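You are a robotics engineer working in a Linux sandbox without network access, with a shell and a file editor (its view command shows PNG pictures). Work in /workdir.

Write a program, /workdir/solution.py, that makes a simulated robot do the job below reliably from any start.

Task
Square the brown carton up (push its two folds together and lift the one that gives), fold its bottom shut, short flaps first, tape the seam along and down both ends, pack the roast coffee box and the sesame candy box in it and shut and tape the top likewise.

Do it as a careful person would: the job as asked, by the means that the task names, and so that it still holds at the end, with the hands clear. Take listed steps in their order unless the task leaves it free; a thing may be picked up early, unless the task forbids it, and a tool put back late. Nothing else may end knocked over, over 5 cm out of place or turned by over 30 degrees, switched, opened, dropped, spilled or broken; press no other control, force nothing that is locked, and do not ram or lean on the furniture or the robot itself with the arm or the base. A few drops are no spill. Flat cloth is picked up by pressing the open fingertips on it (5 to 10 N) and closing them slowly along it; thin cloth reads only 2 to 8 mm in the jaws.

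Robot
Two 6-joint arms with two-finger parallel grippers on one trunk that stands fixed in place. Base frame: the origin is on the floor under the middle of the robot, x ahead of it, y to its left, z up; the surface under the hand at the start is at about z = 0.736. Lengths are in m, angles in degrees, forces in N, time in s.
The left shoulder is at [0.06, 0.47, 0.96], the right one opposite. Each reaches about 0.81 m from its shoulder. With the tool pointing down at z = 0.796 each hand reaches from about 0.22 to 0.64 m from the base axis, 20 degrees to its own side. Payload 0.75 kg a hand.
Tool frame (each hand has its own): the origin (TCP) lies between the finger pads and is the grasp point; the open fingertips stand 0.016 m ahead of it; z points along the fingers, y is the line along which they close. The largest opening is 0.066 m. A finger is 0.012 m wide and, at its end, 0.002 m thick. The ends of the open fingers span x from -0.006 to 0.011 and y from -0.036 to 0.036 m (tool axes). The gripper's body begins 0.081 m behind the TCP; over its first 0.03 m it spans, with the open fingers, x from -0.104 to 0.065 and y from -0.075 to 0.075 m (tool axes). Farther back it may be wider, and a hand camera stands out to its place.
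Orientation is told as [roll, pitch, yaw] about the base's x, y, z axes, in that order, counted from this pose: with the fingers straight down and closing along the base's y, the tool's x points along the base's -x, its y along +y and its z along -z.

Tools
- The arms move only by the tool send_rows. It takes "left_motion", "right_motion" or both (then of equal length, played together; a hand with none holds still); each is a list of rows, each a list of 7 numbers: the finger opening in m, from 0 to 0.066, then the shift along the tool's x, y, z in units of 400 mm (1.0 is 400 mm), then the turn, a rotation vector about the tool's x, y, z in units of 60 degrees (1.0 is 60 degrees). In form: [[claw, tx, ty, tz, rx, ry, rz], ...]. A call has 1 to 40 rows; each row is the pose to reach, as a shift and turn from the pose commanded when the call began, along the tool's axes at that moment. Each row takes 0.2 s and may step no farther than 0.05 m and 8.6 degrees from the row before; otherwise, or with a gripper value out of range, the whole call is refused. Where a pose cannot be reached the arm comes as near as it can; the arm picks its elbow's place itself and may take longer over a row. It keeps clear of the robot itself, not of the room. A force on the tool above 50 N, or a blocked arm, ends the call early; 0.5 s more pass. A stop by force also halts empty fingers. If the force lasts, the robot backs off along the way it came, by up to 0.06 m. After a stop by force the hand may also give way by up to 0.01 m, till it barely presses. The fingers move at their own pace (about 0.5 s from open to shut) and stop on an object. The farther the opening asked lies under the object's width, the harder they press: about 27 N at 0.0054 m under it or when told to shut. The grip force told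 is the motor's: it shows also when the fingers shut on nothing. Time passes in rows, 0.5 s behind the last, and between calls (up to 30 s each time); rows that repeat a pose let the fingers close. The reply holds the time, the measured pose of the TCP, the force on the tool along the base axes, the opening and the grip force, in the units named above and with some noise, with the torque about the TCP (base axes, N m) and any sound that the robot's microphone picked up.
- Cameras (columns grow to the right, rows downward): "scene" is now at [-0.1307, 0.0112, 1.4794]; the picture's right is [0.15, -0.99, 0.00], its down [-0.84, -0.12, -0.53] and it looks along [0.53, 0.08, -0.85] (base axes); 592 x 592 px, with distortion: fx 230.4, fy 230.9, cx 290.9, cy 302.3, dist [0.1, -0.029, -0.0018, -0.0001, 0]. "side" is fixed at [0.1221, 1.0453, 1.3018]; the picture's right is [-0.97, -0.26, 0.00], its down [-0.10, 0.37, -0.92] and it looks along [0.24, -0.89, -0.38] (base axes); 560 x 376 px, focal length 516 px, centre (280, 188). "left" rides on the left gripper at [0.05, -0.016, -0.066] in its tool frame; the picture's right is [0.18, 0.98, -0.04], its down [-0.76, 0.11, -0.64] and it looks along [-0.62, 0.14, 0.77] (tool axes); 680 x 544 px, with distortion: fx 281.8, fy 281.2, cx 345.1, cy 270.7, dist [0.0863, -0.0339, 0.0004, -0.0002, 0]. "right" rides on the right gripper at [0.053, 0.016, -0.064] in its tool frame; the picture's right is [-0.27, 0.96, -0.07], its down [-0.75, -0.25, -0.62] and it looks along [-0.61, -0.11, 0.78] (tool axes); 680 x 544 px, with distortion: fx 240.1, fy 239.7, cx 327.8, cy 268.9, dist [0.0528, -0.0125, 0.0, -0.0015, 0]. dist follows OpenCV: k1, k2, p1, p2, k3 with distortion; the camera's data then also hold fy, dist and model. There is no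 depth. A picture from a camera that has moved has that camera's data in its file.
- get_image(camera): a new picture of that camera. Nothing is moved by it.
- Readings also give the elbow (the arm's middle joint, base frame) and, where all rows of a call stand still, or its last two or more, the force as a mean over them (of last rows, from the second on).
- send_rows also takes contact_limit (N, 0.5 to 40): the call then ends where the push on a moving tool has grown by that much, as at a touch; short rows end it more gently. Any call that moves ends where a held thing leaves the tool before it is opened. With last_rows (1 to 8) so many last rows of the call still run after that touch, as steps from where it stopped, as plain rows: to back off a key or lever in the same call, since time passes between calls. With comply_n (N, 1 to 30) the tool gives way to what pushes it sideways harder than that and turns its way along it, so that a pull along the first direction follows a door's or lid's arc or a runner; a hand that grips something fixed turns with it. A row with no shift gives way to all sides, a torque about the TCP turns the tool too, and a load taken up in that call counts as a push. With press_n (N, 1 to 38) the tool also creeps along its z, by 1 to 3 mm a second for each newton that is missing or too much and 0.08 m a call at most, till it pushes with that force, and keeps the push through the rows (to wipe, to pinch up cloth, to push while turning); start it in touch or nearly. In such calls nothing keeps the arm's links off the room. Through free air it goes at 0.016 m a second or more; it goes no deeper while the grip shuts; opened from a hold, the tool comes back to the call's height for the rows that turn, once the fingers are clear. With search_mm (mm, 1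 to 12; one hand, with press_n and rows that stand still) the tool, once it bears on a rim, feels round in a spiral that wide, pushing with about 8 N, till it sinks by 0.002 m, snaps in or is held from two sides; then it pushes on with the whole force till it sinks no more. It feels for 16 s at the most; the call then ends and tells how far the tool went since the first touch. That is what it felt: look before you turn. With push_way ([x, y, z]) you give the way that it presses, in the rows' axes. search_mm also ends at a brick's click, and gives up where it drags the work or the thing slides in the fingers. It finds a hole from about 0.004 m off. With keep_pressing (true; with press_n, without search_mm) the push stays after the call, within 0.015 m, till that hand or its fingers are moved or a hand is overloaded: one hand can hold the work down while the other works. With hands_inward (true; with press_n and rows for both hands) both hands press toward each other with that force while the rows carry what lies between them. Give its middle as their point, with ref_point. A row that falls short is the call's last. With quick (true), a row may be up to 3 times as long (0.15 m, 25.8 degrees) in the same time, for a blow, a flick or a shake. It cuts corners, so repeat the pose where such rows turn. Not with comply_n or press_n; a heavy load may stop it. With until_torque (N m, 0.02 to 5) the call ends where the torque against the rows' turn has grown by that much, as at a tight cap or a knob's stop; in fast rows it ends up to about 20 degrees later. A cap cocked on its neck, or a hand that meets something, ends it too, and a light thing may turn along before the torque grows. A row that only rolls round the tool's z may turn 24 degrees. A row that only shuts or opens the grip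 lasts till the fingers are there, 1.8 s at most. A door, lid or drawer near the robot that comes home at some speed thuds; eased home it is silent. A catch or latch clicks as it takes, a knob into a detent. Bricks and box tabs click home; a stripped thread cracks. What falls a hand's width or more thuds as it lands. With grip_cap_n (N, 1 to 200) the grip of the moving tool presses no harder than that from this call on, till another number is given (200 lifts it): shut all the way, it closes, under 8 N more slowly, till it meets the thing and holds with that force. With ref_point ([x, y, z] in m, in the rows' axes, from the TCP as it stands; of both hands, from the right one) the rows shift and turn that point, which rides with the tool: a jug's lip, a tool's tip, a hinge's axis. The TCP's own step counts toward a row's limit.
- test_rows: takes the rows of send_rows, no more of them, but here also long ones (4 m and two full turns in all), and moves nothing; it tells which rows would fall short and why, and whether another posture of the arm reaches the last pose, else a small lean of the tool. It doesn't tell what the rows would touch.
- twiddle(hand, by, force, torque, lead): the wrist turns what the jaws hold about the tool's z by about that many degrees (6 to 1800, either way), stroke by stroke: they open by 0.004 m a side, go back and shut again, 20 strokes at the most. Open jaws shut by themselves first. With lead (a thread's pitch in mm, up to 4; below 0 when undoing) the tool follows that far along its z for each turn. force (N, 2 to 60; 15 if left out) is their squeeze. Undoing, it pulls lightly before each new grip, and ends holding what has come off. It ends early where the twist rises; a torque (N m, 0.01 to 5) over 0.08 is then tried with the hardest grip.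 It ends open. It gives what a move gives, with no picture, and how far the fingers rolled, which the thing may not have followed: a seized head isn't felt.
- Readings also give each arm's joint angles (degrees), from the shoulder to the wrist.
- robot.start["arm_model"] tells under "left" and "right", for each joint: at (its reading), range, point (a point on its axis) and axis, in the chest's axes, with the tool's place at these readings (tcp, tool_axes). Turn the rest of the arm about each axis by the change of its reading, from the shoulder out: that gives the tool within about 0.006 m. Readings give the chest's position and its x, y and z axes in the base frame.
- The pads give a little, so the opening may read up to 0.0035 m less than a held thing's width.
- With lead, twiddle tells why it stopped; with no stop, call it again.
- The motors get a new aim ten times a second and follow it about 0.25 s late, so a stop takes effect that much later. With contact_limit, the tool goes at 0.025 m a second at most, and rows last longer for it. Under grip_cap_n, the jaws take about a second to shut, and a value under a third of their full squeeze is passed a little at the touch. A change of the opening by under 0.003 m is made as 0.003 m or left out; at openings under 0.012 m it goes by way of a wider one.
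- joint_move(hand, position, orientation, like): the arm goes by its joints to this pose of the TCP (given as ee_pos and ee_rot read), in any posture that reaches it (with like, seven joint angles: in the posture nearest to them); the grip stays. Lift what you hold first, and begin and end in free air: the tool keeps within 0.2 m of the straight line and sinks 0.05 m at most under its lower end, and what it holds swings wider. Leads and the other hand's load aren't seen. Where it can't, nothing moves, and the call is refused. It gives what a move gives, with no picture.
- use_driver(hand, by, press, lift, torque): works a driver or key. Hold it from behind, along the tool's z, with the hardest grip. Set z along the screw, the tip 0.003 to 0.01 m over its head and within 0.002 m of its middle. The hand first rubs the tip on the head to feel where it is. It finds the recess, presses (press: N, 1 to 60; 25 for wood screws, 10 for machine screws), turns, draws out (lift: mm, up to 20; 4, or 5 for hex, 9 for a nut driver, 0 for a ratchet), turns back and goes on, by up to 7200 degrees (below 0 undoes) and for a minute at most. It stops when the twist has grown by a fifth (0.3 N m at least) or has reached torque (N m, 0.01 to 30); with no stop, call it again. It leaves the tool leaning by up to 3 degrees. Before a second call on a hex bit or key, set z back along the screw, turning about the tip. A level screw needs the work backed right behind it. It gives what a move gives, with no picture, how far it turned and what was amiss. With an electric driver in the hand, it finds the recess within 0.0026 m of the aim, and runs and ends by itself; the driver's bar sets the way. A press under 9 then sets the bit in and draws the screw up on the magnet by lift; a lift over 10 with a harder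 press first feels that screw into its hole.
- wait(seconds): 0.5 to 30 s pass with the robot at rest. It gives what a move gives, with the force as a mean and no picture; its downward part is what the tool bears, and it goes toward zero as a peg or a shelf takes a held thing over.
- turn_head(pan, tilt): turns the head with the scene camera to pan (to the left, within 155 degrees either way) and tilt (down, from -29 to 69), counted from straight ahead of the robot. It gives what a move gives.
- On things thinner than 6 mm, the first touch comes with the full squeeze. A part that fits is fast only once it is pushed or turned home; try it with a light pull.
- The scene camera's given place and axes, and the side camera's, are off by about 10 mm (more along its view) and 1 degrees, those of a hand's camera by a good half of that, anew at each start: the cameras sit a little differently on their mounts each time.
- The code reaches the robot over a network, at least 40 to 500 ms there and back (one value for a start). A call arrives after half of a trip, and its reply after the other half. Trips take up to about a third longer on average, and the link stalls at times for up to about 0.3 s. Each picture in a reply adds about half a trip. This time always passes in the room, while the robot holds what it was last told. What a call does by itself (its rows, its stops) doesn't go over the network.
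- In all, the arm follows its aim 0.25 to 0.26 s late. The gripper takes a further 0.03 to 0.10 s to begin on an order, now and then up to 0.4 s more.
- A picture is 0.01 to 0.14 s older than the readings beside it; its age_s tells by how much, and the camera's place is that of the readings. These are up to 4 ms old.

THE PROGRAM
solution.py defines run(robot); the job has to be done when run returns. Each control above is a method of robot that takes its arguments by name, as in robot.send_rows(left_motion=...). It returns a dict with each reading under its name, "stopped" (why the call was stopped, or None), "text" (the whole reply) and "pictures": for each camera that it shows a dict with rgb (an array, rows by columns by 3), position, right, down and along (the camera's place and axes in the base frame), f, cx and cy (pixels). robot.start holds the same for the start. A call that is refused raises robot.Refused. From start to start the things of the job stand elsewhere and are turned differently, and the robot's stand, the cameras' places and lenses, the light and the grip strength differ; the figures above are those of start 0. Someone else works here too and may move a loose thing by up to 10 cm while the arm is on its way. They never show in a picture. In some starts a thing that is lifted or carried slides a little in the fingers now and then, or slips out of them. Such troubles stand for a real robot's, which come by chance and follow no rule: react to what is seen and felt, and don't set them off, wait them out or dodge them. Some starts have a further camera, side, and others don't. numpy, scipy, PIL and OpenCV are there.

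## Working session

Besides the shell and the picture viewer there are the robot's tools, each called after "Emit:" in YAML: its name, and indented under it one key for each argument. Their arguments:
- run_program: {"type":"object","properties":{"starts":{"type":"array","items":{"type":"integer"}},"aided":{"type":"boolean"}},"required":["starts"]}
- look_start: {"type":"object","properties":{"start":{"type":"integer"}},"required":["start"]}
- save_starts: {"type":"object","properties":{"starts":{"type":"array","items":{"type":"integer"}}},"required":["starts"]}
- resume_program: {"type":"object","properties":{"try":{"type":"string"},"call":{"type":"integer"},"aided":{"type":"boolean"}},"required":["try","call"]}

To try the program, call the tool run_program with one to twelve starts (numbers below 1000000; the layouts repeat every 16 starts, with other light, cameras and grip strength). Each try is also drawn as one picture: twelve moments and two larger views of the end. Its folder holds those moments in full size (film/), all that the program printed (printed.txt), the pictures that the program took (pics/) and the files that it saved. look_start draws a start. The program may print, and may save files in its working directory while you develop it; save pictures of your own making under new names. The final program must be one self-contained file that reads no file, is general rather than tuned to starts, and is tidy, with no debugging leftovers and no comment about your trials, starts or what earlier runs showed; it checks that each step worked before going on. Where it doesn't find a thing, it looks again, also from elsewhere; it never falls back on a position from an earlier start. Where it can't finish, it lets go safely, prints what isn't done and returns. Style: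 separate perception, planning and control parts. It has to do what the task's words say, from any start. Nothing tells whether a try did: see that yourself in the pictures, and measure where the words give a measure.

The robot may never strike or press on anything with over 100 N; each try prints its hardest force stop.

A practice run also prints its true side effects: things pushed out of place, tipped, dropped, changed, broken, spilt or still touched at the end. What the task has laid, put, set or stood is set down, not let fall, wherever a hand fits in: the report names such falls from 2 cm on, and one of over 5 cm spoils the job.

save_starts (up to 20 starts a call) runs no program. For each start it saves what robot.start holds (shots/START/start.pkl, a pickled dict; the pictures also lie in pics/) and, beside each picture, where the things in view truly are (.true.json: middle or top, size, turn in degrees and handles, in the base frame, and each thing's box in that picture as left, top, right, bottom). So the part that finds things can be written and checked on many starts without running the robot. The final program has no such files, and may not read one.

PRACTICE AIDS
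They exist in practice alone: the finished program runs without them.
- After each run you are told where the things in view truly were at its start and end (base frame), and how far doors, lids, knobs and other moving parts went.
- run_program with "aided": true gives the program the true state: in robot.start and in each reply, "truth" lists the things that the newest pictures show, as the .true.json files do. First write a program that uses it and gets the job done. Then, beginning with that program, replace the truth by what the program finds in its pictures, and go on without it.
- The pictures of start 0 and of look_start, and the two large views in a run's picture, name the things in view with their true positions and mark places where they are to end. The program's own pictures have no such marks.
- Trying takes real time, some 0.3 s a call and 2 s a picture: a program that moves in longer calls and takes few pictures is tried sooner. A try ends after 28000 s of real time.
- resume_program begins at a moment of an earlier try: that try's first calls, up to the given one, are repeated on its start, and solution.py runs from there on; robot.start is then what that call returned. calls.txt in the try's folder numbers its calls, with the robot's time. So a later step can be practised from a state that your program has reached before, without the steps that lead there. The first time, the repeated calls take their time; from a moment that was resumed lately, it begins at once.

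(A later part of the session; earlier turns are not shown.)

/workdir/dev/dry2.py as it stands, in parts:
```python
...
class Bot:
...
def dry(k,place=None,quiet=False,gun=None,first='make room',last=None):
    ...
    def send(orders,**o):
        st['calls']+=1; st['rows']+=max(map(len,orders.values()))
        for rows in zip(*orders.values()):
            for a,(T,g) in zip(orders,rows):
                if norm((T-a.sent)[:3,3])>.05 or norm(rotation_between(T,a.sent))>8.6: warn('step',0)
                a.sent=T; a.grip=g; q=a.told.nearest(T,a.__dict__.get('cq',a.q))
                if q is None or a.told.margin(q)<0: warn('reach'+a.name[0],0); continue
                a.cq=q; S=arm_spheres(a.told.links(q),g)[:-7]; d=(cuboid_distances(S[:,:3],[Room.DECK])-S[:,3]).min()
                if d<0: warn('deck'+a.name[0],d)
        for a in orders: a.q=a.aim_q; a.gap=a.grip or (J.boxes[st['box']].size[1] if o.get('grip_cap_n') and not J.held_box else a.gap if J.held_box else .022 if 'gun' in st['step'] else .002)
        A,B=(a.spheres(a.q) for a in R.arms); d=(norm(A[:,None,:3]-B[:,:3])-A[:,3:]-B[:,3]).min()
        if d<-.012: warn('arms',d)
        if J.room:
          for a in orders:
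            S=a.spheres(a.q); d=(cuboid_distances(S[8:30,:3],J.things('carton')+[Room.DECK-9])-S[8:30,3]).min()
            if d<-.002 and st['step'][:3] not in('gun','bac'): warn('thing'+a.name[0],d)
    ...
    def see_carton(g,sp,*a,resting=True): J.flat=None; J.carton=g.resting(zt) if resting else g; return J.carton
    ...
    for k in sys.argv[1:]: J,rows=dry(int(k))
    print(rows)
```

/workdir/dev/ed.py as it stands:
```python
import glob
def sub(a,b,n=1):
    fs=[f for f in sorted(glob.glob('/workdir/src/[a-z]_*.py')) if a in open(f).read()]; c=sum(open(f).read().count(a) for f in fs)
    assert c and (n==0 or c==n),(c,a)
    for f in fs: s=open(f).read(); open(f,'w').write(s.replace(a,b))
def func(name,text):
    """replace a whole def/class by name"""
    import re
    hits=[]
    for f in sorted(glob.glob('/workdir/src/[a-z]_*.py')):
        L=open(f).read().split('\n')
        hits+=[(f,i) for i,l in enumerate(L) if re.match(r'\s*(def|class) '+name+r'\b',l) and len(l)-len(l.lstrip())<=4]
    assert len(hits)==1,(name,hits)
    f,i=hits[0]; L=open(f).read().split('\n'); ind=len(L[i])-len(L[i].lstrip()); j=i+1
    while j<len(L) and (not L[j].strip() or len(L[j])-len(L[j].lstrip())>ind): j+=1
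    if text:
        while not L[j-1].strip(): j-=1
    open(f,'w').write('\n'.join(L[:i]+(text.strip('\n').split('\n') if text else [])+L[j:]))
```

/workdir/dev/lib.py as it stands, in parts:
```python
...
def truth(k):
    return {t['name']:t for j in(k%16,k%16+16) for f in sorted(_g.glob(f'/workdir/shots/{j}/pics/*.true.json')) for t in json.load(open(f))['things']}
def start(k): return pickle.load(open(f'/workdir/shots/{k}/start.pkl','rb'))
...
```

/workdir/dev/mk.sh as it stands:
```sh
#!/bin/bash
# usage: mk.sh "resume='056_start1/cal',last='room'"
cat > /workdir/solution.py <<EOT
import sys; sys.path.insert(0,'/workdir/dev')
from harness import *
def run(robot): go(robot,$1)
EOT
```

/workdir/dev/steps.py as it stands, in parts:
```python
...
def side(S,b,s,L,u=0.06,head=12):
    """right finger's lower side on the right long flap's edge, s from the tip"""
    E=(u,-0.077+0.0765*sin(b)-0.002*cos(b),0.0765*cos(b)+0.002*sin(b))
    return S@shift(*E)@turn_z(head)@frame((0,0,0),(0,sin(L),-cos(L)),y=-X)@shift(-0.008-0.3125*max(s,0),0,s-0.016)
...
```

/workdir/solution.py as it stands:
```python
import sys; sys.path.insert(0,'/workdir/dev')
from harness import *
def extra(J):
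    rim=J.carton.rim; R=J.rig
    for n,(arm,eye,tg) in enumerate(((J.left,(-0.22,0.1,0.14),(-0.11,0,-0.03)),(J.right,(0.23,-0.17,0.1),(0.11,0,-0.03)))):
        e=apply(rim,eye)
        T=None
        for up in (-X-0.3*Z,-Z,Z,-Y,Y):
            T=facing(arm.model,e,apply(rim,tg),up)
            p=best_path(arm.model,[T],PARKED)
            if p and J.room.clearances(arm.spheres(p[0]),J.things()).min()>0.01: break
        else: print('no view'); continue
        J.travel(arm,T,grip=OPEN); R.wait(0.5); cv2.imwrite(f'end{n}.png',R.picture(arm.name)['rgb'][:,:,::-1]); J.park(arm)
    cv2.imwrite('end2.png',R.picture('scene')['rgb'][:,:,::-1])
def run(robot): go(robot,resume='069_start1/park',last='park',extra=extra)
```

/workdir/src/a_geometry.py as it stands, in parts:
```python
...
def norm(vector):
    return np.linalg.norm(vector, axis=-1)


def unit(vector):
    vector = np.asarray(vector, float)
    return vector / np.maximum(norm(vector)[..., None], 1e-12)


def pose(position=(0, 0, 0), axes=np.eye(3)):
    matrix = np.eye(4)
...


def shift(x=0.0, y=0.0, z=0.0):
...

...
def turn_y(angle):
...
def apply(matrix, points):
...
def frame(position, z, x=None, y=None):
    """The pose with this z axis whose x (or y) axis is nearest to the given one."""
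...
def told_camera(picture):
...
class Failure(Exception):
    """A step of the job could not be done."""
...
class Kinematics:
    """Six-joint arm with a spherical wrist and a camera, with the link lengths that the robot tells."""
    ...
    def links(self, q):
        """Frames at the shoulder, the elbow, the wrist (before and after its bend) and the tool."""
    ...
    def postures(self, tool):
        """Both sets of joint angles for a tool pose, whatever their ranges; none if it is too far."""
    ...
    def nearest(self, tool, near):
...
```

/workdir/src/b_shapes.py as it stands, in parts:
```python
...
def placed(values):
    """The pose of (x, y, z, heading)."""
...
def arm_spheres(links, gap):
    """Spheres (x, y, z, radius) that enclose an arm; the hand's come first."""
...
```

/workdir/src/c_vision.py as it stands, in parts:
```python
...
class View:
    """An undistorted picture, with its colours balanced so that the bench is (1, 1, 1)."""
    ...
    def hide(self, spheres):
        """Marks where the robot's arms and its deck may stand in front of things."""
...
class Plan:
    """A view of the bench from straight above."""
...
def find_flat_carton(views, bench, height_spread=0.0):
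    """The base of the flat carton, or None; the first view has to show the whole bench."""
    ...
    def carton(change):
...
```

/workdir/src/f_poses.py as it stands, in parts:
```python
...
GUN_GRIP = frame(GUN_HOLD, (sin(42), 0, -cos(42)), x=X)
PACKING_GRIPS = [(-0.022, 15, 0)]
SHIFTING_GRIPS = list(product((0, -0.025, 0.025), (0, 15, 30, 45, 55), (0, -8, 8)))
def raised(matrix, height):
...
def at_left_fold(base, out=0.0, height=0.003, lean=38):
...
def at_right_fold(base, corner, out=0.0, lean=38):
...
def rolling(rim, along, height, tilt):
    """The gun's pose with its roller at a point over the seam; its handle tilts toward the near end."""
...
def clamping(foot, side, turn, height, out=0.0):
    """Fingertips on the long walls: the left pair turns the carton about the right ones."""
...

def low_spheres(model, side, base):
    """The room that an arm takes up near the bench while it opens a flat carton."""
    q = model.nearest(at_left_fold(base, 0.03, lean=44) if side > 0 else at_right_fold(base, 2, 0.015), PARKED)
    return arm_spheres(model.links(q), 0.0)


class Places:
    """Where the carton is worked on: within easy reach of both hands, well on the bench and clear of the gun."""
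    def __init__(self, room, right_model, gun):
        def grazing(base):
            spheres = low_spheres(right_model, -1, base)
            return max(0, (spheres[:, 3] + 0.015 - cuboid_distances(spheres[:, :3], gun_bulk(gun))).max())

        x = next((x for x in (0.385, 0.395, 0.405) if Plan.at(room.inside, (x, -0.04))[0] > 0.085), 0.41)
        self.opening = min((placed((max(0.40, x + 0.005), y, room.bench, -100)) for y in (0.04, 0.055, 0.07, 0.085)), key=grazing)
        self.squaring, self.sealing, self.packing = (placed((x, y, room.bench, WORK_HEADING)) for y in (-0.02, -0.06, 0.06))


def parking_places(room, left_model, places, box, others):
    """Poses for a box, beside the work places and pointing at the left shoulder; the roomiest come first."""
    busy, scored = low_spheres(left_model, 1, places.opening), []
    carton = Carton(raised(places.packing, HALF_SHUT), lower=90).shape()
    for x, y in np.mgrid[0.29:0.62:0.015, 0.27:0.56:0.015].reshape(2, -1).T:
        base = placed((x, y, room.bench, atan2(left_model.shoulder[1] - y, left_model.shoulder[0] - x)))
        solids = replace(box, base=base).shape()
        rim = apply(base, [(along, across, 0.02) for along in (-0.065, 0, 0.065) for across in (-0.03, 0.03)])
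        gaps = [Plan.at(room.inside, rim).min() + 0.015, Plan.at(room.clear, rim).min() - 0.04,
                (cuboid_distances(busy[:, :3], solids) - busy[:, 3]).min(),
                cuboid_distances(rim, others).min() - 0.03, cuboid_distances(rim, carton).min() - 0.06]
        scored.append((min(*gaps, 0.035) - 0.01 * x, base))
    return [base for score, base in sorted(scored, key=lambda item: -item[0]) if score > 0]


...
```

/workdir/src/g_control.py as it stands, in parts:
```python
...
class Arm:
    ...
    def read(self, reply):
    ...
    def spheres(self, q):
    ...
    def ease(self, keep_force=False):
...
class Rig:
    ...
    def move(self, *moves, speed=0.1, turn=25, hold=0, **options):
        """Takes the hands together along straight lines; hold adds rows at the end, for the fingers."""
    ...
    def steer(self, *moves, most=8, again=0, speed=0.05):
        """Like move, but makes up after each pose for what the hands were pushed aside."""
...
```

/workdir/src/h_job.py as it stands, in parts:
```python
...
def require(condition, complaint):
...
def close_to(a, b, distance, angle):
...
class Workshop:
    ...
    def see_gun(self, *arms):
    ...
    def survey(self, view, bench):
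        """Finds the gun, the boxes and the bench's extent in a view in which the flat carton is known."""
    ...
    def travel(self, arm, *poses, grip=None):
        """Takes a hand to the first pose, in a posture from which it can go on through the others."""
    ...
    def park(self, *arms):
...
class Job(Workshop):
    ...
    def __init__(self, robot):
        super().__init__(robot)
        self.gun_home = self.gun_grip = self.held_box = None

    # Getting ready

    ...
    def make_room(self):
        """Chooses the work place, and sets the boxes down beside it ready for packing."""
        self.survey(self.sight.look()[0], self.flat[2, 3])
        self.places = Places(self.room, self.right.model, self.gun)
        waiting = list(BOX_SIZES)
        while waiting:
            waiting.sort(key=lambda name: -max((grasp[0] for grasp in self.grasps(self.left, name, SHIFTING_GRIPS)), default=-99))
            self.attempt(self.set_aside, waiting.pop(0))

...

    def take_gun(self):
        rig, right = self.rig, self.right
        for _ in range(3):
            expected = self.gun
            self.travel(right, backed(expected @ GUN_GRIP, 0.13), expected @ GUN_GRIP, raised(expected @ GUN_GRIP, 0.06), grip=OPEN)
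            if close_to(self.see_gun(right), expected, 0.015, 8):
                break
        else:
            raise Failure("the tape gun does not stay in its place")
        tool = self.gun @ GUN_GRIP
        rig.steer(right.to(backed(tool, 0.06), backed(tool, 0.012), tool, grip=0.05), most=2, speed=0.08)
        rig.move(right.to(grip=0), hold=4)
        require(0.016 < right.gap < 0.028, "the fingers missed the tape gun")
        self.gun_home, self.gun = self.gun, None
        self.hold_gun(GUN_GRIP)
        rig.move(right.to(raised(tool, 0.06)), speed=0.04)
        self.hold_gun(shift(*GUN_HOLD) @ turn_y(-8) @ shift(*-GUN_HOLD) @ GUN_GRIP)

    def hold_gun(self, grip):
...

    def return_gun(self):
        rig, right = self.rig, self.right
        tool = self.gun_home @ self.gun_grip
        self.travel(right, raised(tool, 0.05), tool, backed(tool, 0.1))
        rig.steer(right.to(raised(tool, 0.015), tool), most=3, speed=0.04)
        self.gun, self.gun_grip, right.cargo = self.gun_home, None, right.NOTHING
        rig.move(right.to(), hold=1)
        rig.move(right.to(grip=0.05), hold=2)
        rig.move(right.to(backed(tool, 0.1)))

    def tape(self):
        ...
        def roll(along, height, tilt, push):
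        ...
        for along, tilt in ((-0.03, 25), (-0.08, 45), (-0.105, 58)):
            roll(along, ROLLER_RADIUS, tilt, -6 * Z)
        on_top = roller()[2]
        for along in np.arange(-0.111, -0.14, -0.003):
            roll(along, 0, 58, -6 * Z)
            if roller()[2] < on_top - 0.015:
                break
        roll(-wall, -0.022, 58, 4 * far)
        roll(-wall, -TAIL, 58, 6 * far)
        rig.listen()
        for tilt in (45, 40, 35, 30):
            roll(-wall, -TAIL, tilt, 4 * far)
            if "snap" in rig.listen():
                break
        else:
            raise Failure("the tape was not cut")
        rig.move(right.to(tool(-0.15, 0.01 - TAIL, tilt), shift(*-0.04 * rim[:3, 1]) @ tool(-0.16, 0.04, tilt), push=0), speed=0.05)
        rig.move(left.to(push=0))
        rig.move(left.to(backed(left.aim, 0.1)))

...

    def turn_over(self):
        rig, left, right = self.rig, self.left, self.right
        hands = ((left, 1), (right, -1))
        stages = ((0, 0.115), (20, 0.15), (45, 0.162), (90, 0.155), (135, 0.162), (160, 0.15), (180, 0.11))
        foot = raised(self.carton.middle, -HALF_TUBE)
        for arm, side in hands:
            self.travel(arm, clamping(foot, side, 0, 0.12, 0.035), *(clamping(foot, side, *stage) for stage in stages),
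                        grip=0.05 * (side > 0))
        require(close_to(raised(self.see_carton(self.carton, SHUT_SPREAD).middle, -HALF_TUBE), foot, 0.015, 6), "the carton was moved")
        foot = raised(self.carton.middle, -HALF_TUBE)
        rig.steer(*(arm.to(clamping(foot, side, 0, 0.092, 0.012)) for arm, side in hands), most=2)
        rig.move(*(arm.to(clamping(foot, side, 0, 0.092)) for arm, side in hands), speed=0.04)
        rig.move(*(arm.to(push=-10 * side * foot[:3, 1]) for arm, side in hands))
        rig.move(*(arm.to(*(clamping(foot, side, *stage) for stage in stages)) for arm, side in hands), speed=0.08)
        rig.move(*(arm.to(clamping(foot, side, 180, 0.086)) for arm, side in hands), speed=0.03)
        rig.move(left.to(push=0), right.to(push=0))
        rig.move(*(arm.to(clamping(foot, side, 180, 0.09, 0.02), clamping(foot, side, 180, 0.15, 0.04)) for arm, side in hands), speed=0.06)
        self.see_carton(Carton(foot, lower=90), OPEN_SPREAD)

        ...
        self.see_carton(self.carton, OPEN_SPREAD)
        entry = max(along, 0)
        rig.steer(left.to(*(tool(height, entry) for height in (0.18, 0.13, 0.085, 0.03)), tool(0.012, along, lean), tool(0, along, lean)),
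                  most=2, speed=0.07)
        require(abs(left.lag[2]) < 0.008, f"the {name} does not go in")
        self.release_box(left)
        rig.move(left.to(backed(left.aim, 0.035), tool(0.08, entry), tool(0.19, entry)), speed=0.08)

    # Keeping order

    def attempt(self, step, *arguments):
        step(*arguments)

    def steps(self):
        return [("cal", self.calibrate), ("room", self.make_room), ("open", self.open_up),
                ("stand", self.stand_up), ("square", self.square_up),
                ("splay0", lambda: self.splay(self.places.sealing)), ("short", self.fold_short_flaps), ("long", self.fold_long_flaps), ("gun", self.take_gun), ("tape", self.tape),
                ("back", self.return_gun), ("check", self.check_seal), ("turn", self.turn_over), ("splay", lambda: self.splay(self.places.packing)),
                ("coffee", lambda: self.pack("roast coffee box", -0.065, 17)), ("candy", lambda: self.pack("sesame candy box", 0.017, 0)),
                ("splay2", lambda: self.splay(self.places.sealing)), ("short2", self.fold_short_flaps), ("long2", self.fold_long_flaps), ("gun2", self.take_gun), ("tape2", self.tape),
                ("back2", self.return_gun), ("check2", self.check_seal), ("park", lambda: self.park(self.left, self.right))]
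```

```bash
cd /workdir/dev && python3 - <<'EOF'
from lib import *
m=Kinematics('left',start(3)); r=Kinematics('right',start(3)); print(m.limits.tolist(),r.upper+r.fore)
grip=shift(*GUN_HOLD) @ turn_y(-9) @ shift(*-GUN_HOLD) @ GUN_GRIP
for x in(.385,.395):
 for y in (-.06,-.045):
  for h in(-25,-22,-19):
    foot=placed((x,y,.745,h)); rim=raised(foot,HALF_TUBE+LONG_HINGE); s=[]
    for p in((.14,-.043,0),(.126,-.012,6),(.122,.02,6),(.06,.012,5),(.02,.012,5),(-.03,.012,25)):
        T=rolling(rim,*p)@grip; s.append(round(1e3*norm(T[:3,3]-T[:3,2]*r.hand-r.shoulder)))
    print(x,y,h,s,m.postures(clamping(raised(foot,-.012),1,0,.092))[0][1].round())
for k in (3,19,5,6,11):
    s=start(k); zt=truth(k)['roast coffee box']['foot_top_z'][0]; p=s['pictures']['scene']; v=View(p,told_camera(p))
    class B: start=s
    J=Job(B); v.hide(np.vstack([a.spheres(a.q) for a in J.rig.arms])); J.flat=find_flat_carton([v],zt); J.survey(v,zt); print(k,[round(.385-Plan.at(J.room.inside,(.385,y))[0],3) for y in(-.2,-.04,.1,.3)], J.flat[:2,3]-truth(k)['brown carton']['centre'][:2] if 'brown carton' in truth(k) else '')
EOF
```

```text
[[-175.0, 175.0], [-104.0, 70.0], [2.0, 178.0], [-175.0, 175.0], [-105.0, 126.0], [-175.0, 175.0]] 0.6058740591559535
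0.385 -0.06 -25 [556, 548, 564, 538, 525, 493] 66.0
0.385 -0.06 -22 [566, 555, 571, 542, 528, 487] 64.0
0.385 -0.06 -19 [575, 563, 578, 547, 531, 481] 62.0
0.385 -0.045 -25 [562, 555, 571, 545, 534, 504] 65.0
0.385 -0.045 -22 [572, 563, 578, 550, 536, 498] 63.0
0.385 -0.045 -19 [582, 570, 585, 555, 539, 492] 61.0
0.395 -0.06 -25 [564, 555, 571, 544, 531, 496] 68.0
0.395 -0.06 -22 [574, 563, 578, 549, 534, 490] 65.0
0.395 -0.06 -19 [583, 570, 585, 554, 537, 485] 63.0
0.395 -0.045 -25 [570, 562, 578, 552, 539, 507] 67.0
0.395 -0.045 -22 [580, 570, 585, 556, 542, 501] 64.0
0.395 -0.045 -19 [590, 577, 592, 561, 545, 496] 62.0
3 [np.float32(0.33), np.float32(0.32), np.float32(0.315), np.float32(0.305)] [0.018 0.015]
19 [np.float32(0.32), np.float32(0.315), np.float32(0.305), np.float32(0.295)] [ 0.007 -0.004]
5 [np.float32(0.233), np.float32(0.239), np.float32(0.245), np.float32(0.259)] [-0.003 -0.006]
6 [np.float32(0.29), np.float32(0.28), np.float32(0.27), np.float32(0.255)] [-0.002 -0.006]
11 [np.float32(0.24), np.float32(0.24), np.float32(0.24), np.float32(0.24)] [-0.003  0.006]
```

```bash
cd /workdir/dev && python3 - <<'EOF'
from ed import *
sub('''PACKING_GRIPS =''','''GUN_SLIDING_GRIP = frame(GUN_HOLD + (-0.012, 0, 0.006), -Z, x=-X)
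PACKING_GRIPS =''')
func('low_spheres','''
def low_spheres(model, tool):
    """The room that an arm takes up while its hand works close over the bench."""
    return arm_spheres(model.links(model.nearest(tool, PARKED)), 0.0)
''')
sub("spheres = low_spheres(right_model, -1, base)","spheres = low_spheres(right_model, at_right_fold(base, 2, 0.015))")
sub('''        x = next((x for x in (0.385, 0.395, 0.405) if Plan.at(room.inside, (x, -0.04))[0] > 0.085), 0.41)
        self.opening = min((placed((max(0.40, x + 0.005), y, room.bench, -100))''','''        x = 0.385 if Plan.at(room.inside, (0.385, -0.04))[0] > 0.09 else 0.398
        self.opening = min((placed((x + 0.017, y, room.bench, -100))''')
sub('''for y in (-0.02, -0.06, 0.06))
''','''for y in (-0.02, -0.06, 0.06))
        self.turning = placed((x + 0.016, -0.015, room.bench, -14))
''')
sub('''    busy, scored = low_spheres(left_model, 1, places.opening), []
''','''    low_hands = at_left_fold(places.opening, 0.03, lean=44), clamping(places.turning, 1, 180, 0.08, 0.03)
    busy, scored = np.vstack([low_spheres(left_model, tool) for tool in low_hands]), []
''')
func('take_gun','''
    def grip_gun(self, grip):
        """Shuts the right hand on the handle of the lying gun."""
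        rig, right = self.rig, self.right
        for _ in range(3):
            expected = self.gun
            self.travel(right, raised(expected @ grip, 0.1), expected @ grip, grip=OPEN)
            if close_to(self.see_gun(right), expected, 0.015, 8):
                tool = self.gun @ grip
                rig.steer(right.to(raised(tool, 0.05), raised(tool, 0.012), tool, grip=0.05), most=2, speed=0.08)
                rig.move(right.to(grip=0), hold=4)
                return require(0.016 < right.gap < 0.028, "the fingers missed the tape gun")
        raise Failure("the tape gun does not stay in its place")

    def release_gun(self, base):
        rig, right = self.rig, self.right
        self.gun, self.gun_grip, right.cargo = base, None, right.NOTHING
        right.ease()
        rig.move(right.to(), hold=1)
        rig.move(right.to(grip=0.05), hold=2)
        rig.move(right.to(raised(right.aim, 0.08)))

    def slide_gun(self, distance):
        """Slides the gun so far away from the robot."""
        self.see_gun()
        self.grip_gun(GUN_SLIDING_GRIP)
        goal = shift(distance) @ self.gun
        self.rig.steer(self.right.to(raised(goal, 0.001) @ GUN_SLIDING_GRIP), most=4, again=1)
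        self.gun_slid += distance
        self.release_gun(goal)

    def free_gun(self):
        """Slides the gun forward if the deck is in the way of the grip that it is worked with."""
        lack = DECK_EDGE + 0.018 - apply(self.see_gun(), GUN_HOLD - 0.177 * X)[0]
        if lack > 0:
            self.slide_gun(lack + 0.015)

    def take_gun(self):
        self.grip_gun(GUN_GRIP)
        self.gun_home, self.gun = self.gun, None
        self.hold_gun(GUN_GRIP)
        self.rig.move(self.right.to(raised(self.right.aim, 0.06)), speed=0.04)
        self.hold_gun(shift(*GUN_HOLD) @ turn_y(-8) @ shift(*-GUN_HOLD) @ GUN_GRIP)
''')
func('return_gun','''
    def return_gun(self):
        tool = self.gun_home @ self.gun_grip
        self.travel(self.right, raised(tool, 0.05), tool)
        self.rig.steer(self.right.to(raised(tool, 0.015), tool), most=3, speed=0.04)
        self.release_gun(self.gun_home)
''')
sub('''        self.gun_home = self.gun_grip = self.held_box = None
''','''        self.gun_home = self.gun_grip = self.held_box = None
        self.gun_slid = 0.0
''')
sub('''        self.places = Places(self.room, self.right.model, self.gun)
''','''        self.attempt(self.free_gun)
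        self.park(self.right)
        self.places = Places(self.room, self.right.model, self.gun)
''')
sub('''    def turn_over(self):
''','''    def push_over_to_left(self):
        """Pushes the carton to where the left hand can lie level at its side."""
        rig, right, goal = self.rig, self.right, self.places.turning
        foot = raised(self.carton.middle, -HALF_TUBE)
        way = unit(foot[:3, 1] + goal[:3, 1]) * max(0.01, (goal - foot)[1, 3])
        goal = pose(foot[:3, 3] + way, goal[:3, :3])
        self.travel(right, clamping(foot, -1, 0, 0.12, 0.035), clamping(goal, -1, 0, 0.088), grip=OPEN)
        rig.move(right.to(clamping(foot, -1, 0, 0.088, 0.01), clamping(goal, -1, 0, 0.088)), speed=0.04)
        rig.move(right.to(clamping(goal, -1, 0, 0.088, 0.02)))
        self.see_carton(replace(self.carton, middle=raised(goal, HALF_TUBE)), SHUT_SPREAD)

    def turn_over(self):
''')
sub('''("turn", self.turn_over)''','''("push", self.push_over_to_left), ("turn", self.turn_over)''')
sub('''("park", lambda: self.park(self.left, self.right))''','''("park", self.tidy_up)''')
sub('''    # Keeping order
''','''    # Keeping order

    def tidy_up(self):
        if self.gun_slid:
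            self.slide_gun(-self.gun_slid)
        self.park(self.left, self.right)
''')
sub("        roll(-wall, -TAIL, 58, 6 * far)","        roll(-wall, -0.032, 58, 6 * far)")
sub("            roll(-wall, -TAIL, tilt, 4 * far)","            roll(-wall, -0.035, tilt, 4 * far)")
s=open('dry2.py').read()
s=s.replace(""".022 if 'gun' in st['step'] else .002""",""".022 if 'gun' in st['step'] or 'gun' in ''.join(f.name for f in traceback.extract_stack()) else .002""")
s=s.replace("    print(rows)\n","")
open('dry2.py','w').write(s)
EOF
(python3 dry2.py 0 1 2 3 4 5 6 7 > /tmp/d0 2>&1 & python3 dry2.py 8 9 10 11 12 13 14 15 >/tmp/d1 2>&1; wait; cat /tmp/d0 /tmp/d1 | cut -c1-300)
```

```text
0 0.385 0.04 ok 389c 2151r 5s 
1 0.385 0.04 ok 391c 2219r 6s 
2 0.398 0.04 ok 391c 2239r 6s 
3 0.398 0.04 ok 381c 2103r 5s 
4 0.385 0.085 ok 395c 2213r 5s 
5 0.385 0.04 ok 409c 2234r 6s 
6 0.385 0.04 ok 391c 2258r 7s 
7 0.385 0.04 ok 403c 2258r 5s 
8 0.385 0.04 ok 412c 2380r 6s 
9 0.385 0.04 ok 397c 2217r 6s 
10 0.385 0.04 ok 381c 2123r 6s 
11 0.385 0.04 ok 389c 2180r 6s 
12 0.385 0.04 ok 397c 2178r 5s room:deckl@150=-1
13 0.385 0.04 ok 391c 2186r 6s 
14 0.385 0.04 ok 403c 2281r 5s stand:deckl@293=-3
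15 0.385 0.04 ok 390c 2173r 7s room:deckl@150=-3
```

```bash
cd /workdir && dev/mk.sh "show=False"
```

```text
(no output)
```

Emit:
run_program:
  starts: [0,3,4,8]
  aided: true

```text
start 0: the program ran to its end; ended at 602 s after 354 calls; force stops 0; side effects: none; picture: runs/071_start0/film.png
truly, at the start (base frame, m): brown carton middle [0.424, -0.119, 0.738], turned -112.0 degrees; roast coffee box middle [0.576, 0.081, 0.768], turned -14.0 degrees; brown carton inside top [0.383, -0.102, 0.815], turned -112.0 degrees; sesame candy box middle [0.372, 0.085, 0.758], turned -21.0 degrees; brown carton back wall middle [0.366, -0.257, 0.747], turned to 178.0 degrees (shut 90.0, open 0.0); brown carton back bottom flap middle [0.284, -0.223, 0.747], turned to 0.0 degrees (shut 90.0, open 0.0); brown carton back top flap middle [0.449, -0.291, 0.747], turned to 0.0 degrees (shut 90.0, open 0.0); brown carton front bottom flap middle [0.342, -0.085, 0.738], turned to 0.0 degrees (shut 90.0, open 0.0); brown carton left wall middle [0.437, -0.086, 0.744], turned to 2.0 degrees (shut 90.0, open 0.0); brown carton left bottom flap middle [0.359, -0.054, 0.744], turned to 0.0 degrees (shut 90.0, open 0.0); brown carton front top flap middle [0.506, -0.153, 0.738], turned to 0.0 degrees (shut 90.0, open 0.0); brown carton left top flap middle [0.516, -0.119, 0.744], turned to 0.0 degrees (shut 90.0, open 0.0); yellow lantern pane middle [0.6, 0.912, 0.791], turned -97.0 degrees; red tape gun middle [0.418, -0.532, 0.765], turned -29.0 degrees; carton leaflet middle [0.728, -0.26, 0.869], turned -95.0 degrees; red lantern pane middle [0.652, 0.905, 0.791], turned -97.0 degrees
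truly, at the end (base frame, m): brown carton middle [0.398, -0.097, 0.789], turned 167.0 degrees; roast coffee box middle [0.597, 0.379, 0.768], turned -9.0 degrees; brown carton inside top [0.416, -0.023, 0.744], turned 167.0 degrees; sesame candy box middle [0.402, 0.421, 0.758], turned -8.0 degrees; brown carton front top flap middle [0.398, -0.097, 0.877], turned to 0.4 degrees (shut 90.0, open 0.0); brown carton back top flap middle [0.428, 0.052, 0.877], turned to 1.5 degrees (shut 90.0, open 0.0); brown carton right top flap middle [0.304, 0.003, 0.874], turned to -0.0 degrees (shut 90.0, open 0.0); brown carton left top flap middle [0.522, -0.047, 0.874], turned to -0.0 degrees (shut 90.0, open 0.0); brown carton front bottom flap middle [0.407, -0.06, 0.738], turned to 90.2 degrees (shut 90.0, open 0.0); brown carton back wall middle [0.428, 0.053, 0.789], turned to 91.9 degrees (shut 90.0, open 0.0); brown carton right wall middle [0.304, 0.003, 0.789], turned to 88.1 degrees (shut 90.0, open 0.0); brown carton left wall middle [0.522, -0.047, 0.789], turned to 88.1 degrees (shut 90.0, open 0.0); brown carton left bottom flap middle [0.485, -0.04, 0.742], turned to 89.9 degrees (shut 90.0, open 0.0); brown carton right bottom flap middle [0.342, -0.004, 0.742], turned to 89.9 degrees (shut 90.0, open 0.0); brown carton back bottom flap middle [0.42, 0.016, 0.738], turned to 90.2 degrees (shut 90.0, open 0.0); carton leaflet middle [0.728, -0.26, 0.869], turned -95.0 degrees
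truly, parts that move: brown carton back wall turns from 90 (shut) to 0 (open) degrees: 178 at the start, 45 to 178 on the way, 91.9 at the end; brown carton back bottom flap turns from 90 (shut) to 0 (open) degrees: 0 at the start, -22.8 to 90.5 on the way, 90.2 at the end; brown carton back top flap turns from 90 (shut) to 0 (open) degrees: 0 at the start, -1.1 to 7.7 on the way, 1.5 at the end; brown carton front bottom flap turns from 90 (shut) to 0 (open) degrees: 0 at the start, -82.7 to 90.3 on the way, 90.2 at the end; brown carton left wall turns from 90 (shut) to 0 (open) degrees: 2 at the start, 2 to 135 on the way, 88.1 at the end; brown carton left bottom flap turns from 90 (shut) to 0 (open) degrees: 0 at the start, -5 to 103.8 on the way, 89.9 at the end; brown carton front top flap turns from 90 (shut) to 0 (open) degrees: 0 at the start, -1.3 to 5.4 on the way, 0.4 at the end; brown carton left top flap turns from 90 (shut) to 0 (open) degrees: 0 at the start, 0 to 0 on the way, -0 at the end
done cal: call 58 t=99
done room: call 98 t=155
done open: call 147 t=228
done stand: call 164 t=261
done square: call 181 t=301
done splay0: call 199 t=340
done short: call 233 t=387
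done long: call 271 t=449
done gun: call 281 t=468
done tape: call 321 t=535
done back: call 328 t=550
done check: call 333 t=554
done push: call 339 t=567
done turn: call 353 t=594
FAIL splay Failure('the right hand cannot reach [ 0.37 -0.07  0.88]') 354 [632, 365, 321, 97, 19]

start 3: the program ran to its end; ended at 153 s after 89 calls; force stops 0; side effects: parcel candy is still touched; picture: runs/071_start3/film.png
truly, at the start (base frame, m): brown carton middle [0.497, 0.006, 0.736], turned -99.0 degrees; roast coffee box middle [0.394, 0.18, 0.766], turned 160.0 degrees; brown carton inside top [0.453, 0.013, 0.813], turned -99.0 degrees; sesame candy box middle [0.571, 0.158, 0.755], turned 174.0 degrees; brown carton back bottom flap middle [0.386, -0.128, 0.745], turned to 0.0 degrees (shut 90.0, open 0.0); brown carton right bottom flap middle [0.384, -0.163, 0.739], turned to -0.0 degrees (shut 90.0, open 0.0); brown carton back wall middle [0.473, -0.142, 0.745], turned to 178.0 degrees (shut 90.0, open 0.0); brown carton front bottom flap middle [0.41, 0.02, 0.736], turned to 0.0 degrees (shut 90.0, open 0.0); brown carton left bottom flap middle [0.419, 0.054, 0.742], turned to 0.0 degrees (shut 90.0, open 0.0); brown carton back top flap middle [0.561, -0.156, 0.745], turned to 0.0 degrees (shut 90.0, open 0.0); brown carton left wall middle [0.503, 0.041, 0.742], turned to 2.0 degrees (shut 90.0, open 0.0); brown carton front top flap middle [0.585, -0.008, 0.736], turned to 0.0 degrees (shut 90.0, open 0.0); brown carton left top flap middle [0.587, 0.027, 0.742], turned to 0.0 degrees (shut 90.0, open 0.0)
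truly, at the end (base frame, m): brown carton middle [0.497, 0.006, 0.736], turned -99.0 degrees; roast coffee box middle [0.365, 0.462, 0.766], turned 179.0 degrees; brown carton inside top [0.453, 0.013, 0.813], turned -99.0 degrees; sesame candy box middle [0.572, 0.161, 0.755], turned 174.0 degrees; brown carton left top flap middle [0.587, 0.027, 0.742], turned to 0.0 degrees (shut 90.0, open 0.0); brown carton left wall middle [0.503, 0.041, 0.742], turned to 2.0 degrees (shut 90.0, open 0.0); brown carton front top flap middle [0.585, -0.008, 0.736], turned to 0.0 degrees (shut 90.0, open 0.0); brown carton left bottom flap middle [0.419, 0.054, 0.742], turned to 0.0 degrees (shut 90.0, open 0.0); brown carton front bottom flap middle [0.41, 0.02, 0.736], turned to 0.0 degrees (shut 90.0, open 0.0); brown carton back top flap middle [0.561, -0.156, 0.745], turned to 0.0 degrees (shut 90.0, open 0.0); brown carton back wall middle [0.473, -0.142, 0.745], turned to 178.0 degrees (shut 90.0, open 0.0); brown carton back bottom flap middle [0.386, -0.128, 0.745], turned to 0.0 degrees (shut 90.0, open 0.0); brown carton right top flap middle [0.552, -0.19, 0.739], turned to -0.0 degrees (shut 90.0, open 0.0); brown carton right bottom flap middle [0.384, -0.163, 0.739], turned to -0.0 degrees (shut 90.0, open 0.0); carton leaflet middle [0.879, -0.066, 0.867], turned -80.0 degrees; red tape gun middle [0.549, -0.414, 0.763], turned -26.0 degrees
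truly, parts that move: brown carton back bottom flap turns from 90 (shut) to 0 (open) degrees: 0 at the start, 0 to 0 on the way, 0 at the end; brown carton right bottom flap turns from 90 (shut) to 0 (open) degrees: -0 at the start, -0 to -0 on the way, -0 at the end; brown carton back wall turns from 90 (shut) to 0 (open) degrees: 178 at the start, 178 to 178 on the way, 178 at the end; brown carton front bottom flap turns from 90 (shut) to 0 (open) degrees: 0 at the start, 0 to 0 on the way, 0 at the end; brown carton left bottom flap turns from 90 (shut) to 0 (open) degrees: 0 at the start, 0 to 0 on the way, 0 at the end; brown carton back top flap turns from 90 (shut) to 0 (open) degrees: 0 at the start, 0 to 0 on the way, 0 at the end; brown carton left wall turns from 90 (shut) to 0 (open) degrees: 2 at the start, 2 to 2 on the way, 2 at the end; brown carton front top flap turns from 90 (shut) to 0 (open) degrees: 0 at the start, 0 to 0 on the way, 0 at the end
done cal: call 58 t=109
FAIL room Failure('the fingers missed the sesame candy box') 89 [150, 626, 203, 174, 19]

start 4: the program ran to its end; ended at 304 s after 212 calls; force stops 0; side effects: none; picture: runs/071_start4/film.png
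truly, at the start (base frame, m): brown carton middle [0.535, -0.14, 0.744], turned -99.0 degrees; roast coffee box middle [0.572, 0.075, 0.771], turned 53.0 degrees; brown carton inside top [0.491, -0.133, 0.821], turned -99.0 degrees; sesame candy box middle [0.411, 0.188, 0.761], turned -169.0 degrees; brown carton back bottom flap middle [0.424, -0.274, 0.754], turned to 0.0 degrees (shut 90.0, open 0.0); brown carton right bottom flap middle [0.422, -0.309, 0.747], turned to -0.0 degrees (shut 90.0, open 0.0); brown carton back wall middle [0.512, -0.288, 0.754], turned to 178.0 degrees (shut 90.0, open 0.0); brown carton front bottom flap middle [0.447, -0.126, 0.744], turned to 0.0 degrees (shut 90.0, open 0.0); brown carton left bottom flap middle [0.457, -0.092, 0.751], turned to 0.0 degrees (shut 90.0, open 0.0); red tape gun middle [0.46, -0.447, 0.772], turned -39.0 degrees; brown carton back top flap middle [0.599, -0.302, 0.754], turned to 0.0 degrees (shut 90.0, open 0.0); brown carton left wall middle [0.541, -0.105, 0.751], turned to 2.0 degrees (shut 90.0, open 0.0); brown carton front top flap middle [0.623, -0.154, 0.744], turned to 0.0 degrees (shut 90.0, open 0.0); brown carton left top flap middle [0.625, -0.119, 0.751], turned to 0.0 degrees (shut 90.0, open 0.0); carton leaflet middle [0.778, -0.331, 0.875], turned -100.0 degrees; yellow lantern pane middle [0.598, 0.924, 0.805], turned -96.0 degrees
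truly, at the end (base frame, m): brown carton middle [0.411, 0.064, 0.744], turned -98.0 degrees; roast coffee box middle [0.584, 0.386, 0.771], turned 171.0 degrees; brown carton inside top [0.366, 0.07, 0.821], turned -98.0 degrees; sesame candy box middle [0.399, 0.426, 0.761], turned 173.0 degrees; brown carton back wall middle [0.389, -0.085, 0.754], turned to 178.0 degrees (shut 90.0, open 0.0); brown carton left wall middle [0.416, 0.099, 0.751], turned to 2.0 degrees (shut 90.0, open 0.0); brown carton left bottom flap middle [0.331, 0.111, 0.751], turned to 0.4 degrees (shut 90.0, open 0.0); brown carton front bottom flap middle [0.323, 0.076, 0.744], turned to -0.0 degrees (shut 90.0, open 0.0); brown carton back top flap middle [0.477, -0.097, 0.753], turned to 0.4 degrees (shut 90.0, open 0.0); brown carton right bottom flap middle [0.3, -0.107, 0.747], turned to 0.0 degrees (shut 90.0, open 0.0); brown carton back bottom flap middle [0.301, -0.072, 0.753], turned to 0.4 degrees (shut 90.0, open 0.0); brown carton left top flap middle [0.5, 0.087, 0.751], turned to 0.0 degrees (shut 90.0, open 0.0); brown carton front top flap middle [0.499, 0.051, 0.744], turned to 0.0 degrees (shut 90.0, open 0.0); red tape gun middle [0.46, -0.447, 0.772], turned -39.0 degrees; carton leaflet middle [0.778, -0.331, 0.875], turned -100.0 degrees
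truly, parts that move: brown carton back bottom flap turns from 90 (shut) to 0 (open) degrees: 0 at the start, 0 to 0.4 on the way, 0.4 at the end; brown carton right bottom flap turns from 90 (shut) to 0 (open) degrees: -0 at the start, -0 to -0 on the way, 0 at the end; brown carton back wall turns from 90 (shut) to 0 (open) degrees: 178 at the start, 178 to 178 on the way, 178 at the end; brown carton front bottom flap turns from 90 (shut) to 0 (open) degrees: 0 at the start, -0.1 to 0.1 on the way, -0 at the end; brown carton left bottom flap turns from 90 (shut) to 0 (open) degrees: 0 at the start, 0 to 0.4 on the way, 0.4 at the end; brown carton back top flap turns from 90 (shut) to 0 (open) degrees: 0 at the start, 0 to 0.5 on the way, 0.4 at the end; brown carton left wall turns from 90 (shut) to 0 (open) degrees: 2 at the start, 2 to 2 on the way, 2 at the end; brown carton front top flap turns from 90 (shut) to 0 (open) degrees: 0 at the start, 0 to 0 on the way, 0 at the end
done cal: call 59 t=107
done room: call 116 t=195
FAIL open Failure('the flat carton does not follow the fingers') 212 [245, 240]

start 8: the program ran to its end; ended at 78 s after 50 calls; force stops 0; side effects: none; picture: runs/071_start8/film.png
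truly, at the start (base frame, m): brown carton middle [0.355, -0.161, 0.733], turned -106.0 degrees; roast coffee box middle [0.484, 0.013, 0.759], turned -1.0 degrees; brown carton inside top [0.312, -0.149, 0.809], turned -106.0 degrees; sesame candy box middle [0.359, 0.098, 0.75], turned 5.0 degrees; brown carton back wall middle [0.313, -0.305, 0.742], turned to 178.0 degrees (shut 90.0, open 0.0); brown carton back top flap middle [0.399, -0.329, 0.742], turned to 0.0 degrees (shut 90.0, open 0.0); brown carton back bottom flap middle [0.228, -0.281, 0.742], turned to 0.0 degrees (shut 90.0, open 0.0); brown carton front top flap middle [0.44, -0.185, 0.733], turned to 0.0 degrees (shut 90.0, open 0.0); brown carton left wall middle [0.364, -0.127, 0.739], turned to 2.0 degrees (shut 90.0, open 0.0); brown carton left top flap middle [0.446, -0.15, 0.739], turned to 0.0 degrees (shut 90.0, open 0.0); brown carton front bottom flap middle [0.269, -0.136, 0.733], turned to 0.0 degrees (shut 90.0, open 0.0); brown carton left bottom flap middle [0.283, -0.104, 0.739], turned to 0.0 degrees (shut 90.0, open 0.0); red tape gun middle [0.355, -0.547, 0.76], turned 5.0 degrees; carton leaflet middle [0.701, -0.285, 0.864], turned -92.0 degrees
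truly, at the end (base frame, m): brown carton middle [0.355, -0.161, 0.733], turned -106.0 degrees; roast coffee box middle [0.484, 0.013, 0.759], turned -1.0 degrees; brown carton inside top [0.312, -0.149, 0.809], turned -106.0 degrees; sesame candy box middle [0.359, 0.098, 0.75], turned 5.0 degrees; brown carton right bottom flap middle [0.222, -0.315, 0.735], turned to -0.0 degrees (shut 90.0, open 0.0); brown carton back bottom flap middle [0.228, -0.281, 0.742], turned to 0.0 degrees (shut 90.0, open 0.0); brown carton right wall middle [0.304, -0.339, 0.735], turned to 2.0 degrees (shut 90.0, open 0.0); brown carton back wall middle [0.313, -0.305, 0.742], turned to 178.0 degrees (shut 90.0, open 0.0); red tape gun middle [0.355, -0.547, 0.76], turned 5.0 degrees; brown carton right top flap middle [0.385, -0.362, 0.735], turned to -0.0 degrees (shut 90.0, open 0.0); brown carton back top flap middle [0.399, -0.329, 0.742], turned to 0.0 degrees (shut 90.0, open 0.0); brown carton front bottom flap middle [0.269, -0.136, 0.733], turned to 0.0 degrees (shut 90.0, open 0.0); brown carton left bottom flap middle [0.283, -0.104, 0.739], turned to 0.0 degrees (shut 90.0, open 0.0); brown carton left wall middle [0.364, -0.127, 0.739], turned to 2.0 degrees (shut 90.0, open 0.0); brown carton front top flap middle [0.44, -0.185, 0.733], turned to 0.0 degrees (shut 90.0, open 0.0); brown carton left top flap middle [0.446, -0.15, 0.739], turned to 0.0 degrees (shut 90.0, open 0.0)
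truly, parts that move: brown carton back wall turns from 90 (shut) to 0 (open) degrees: 178 at the start, 178 to 178 on the way, 178 at the end; brown carton back top flap turns from 90 (shut) to 0 (open) degrees: 0 at the start, 0 to 0 on the way, 0 at the end; brown carton back bottom flap turns from 90 (shut) to 0 (open) degrees: 0 at the start, 0 to 0 on the way, 0 at the end; brown carton front top flap turns from 90 (shut) to 0 (open) degrees: 0 at the start, 0 to 0 on the way, 0 at the end; brown carton left wall turns from 90 (shut) to 0 (open) degrees: 2 at the start, 2 to 2 on the way, 2 at the end; brown carton left top flap turns from 90 (shut) to 0 (open) degrees: 0 at the start, 0 to 0 on the way, 0 at the end; brown carton front bottom flap turns from 90 (shut) to 0 (open) degrees: 0 at the start, 0 to 0 on the way, 0 at the end; brown carton left bottom flap turns from 90 (shut) to 0 (open) degrees: 0 at the start, 0 to 0 on the way, 0 at the end
STOP 49 swing:92<calibrate:130 time_s: 77.6 left_ee_pos: [0.3625, 0.5484, 1.122] left_ee_rot: [0.1, -10.7, 14.9] left_ft_force: [0.6, -1.0, -2.4] left_ft_torque: [0.05, -0.03, 0.06] left_finger_gap: 0.0659 left_gripper_force: 0.2 left_joint angles: [-14.4, -14.9, 0.0, 94.7, -0.2, 89.6, 0.4]
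FAIL cal Stopped('a pose was out of reach') 50 [130, 92]
```

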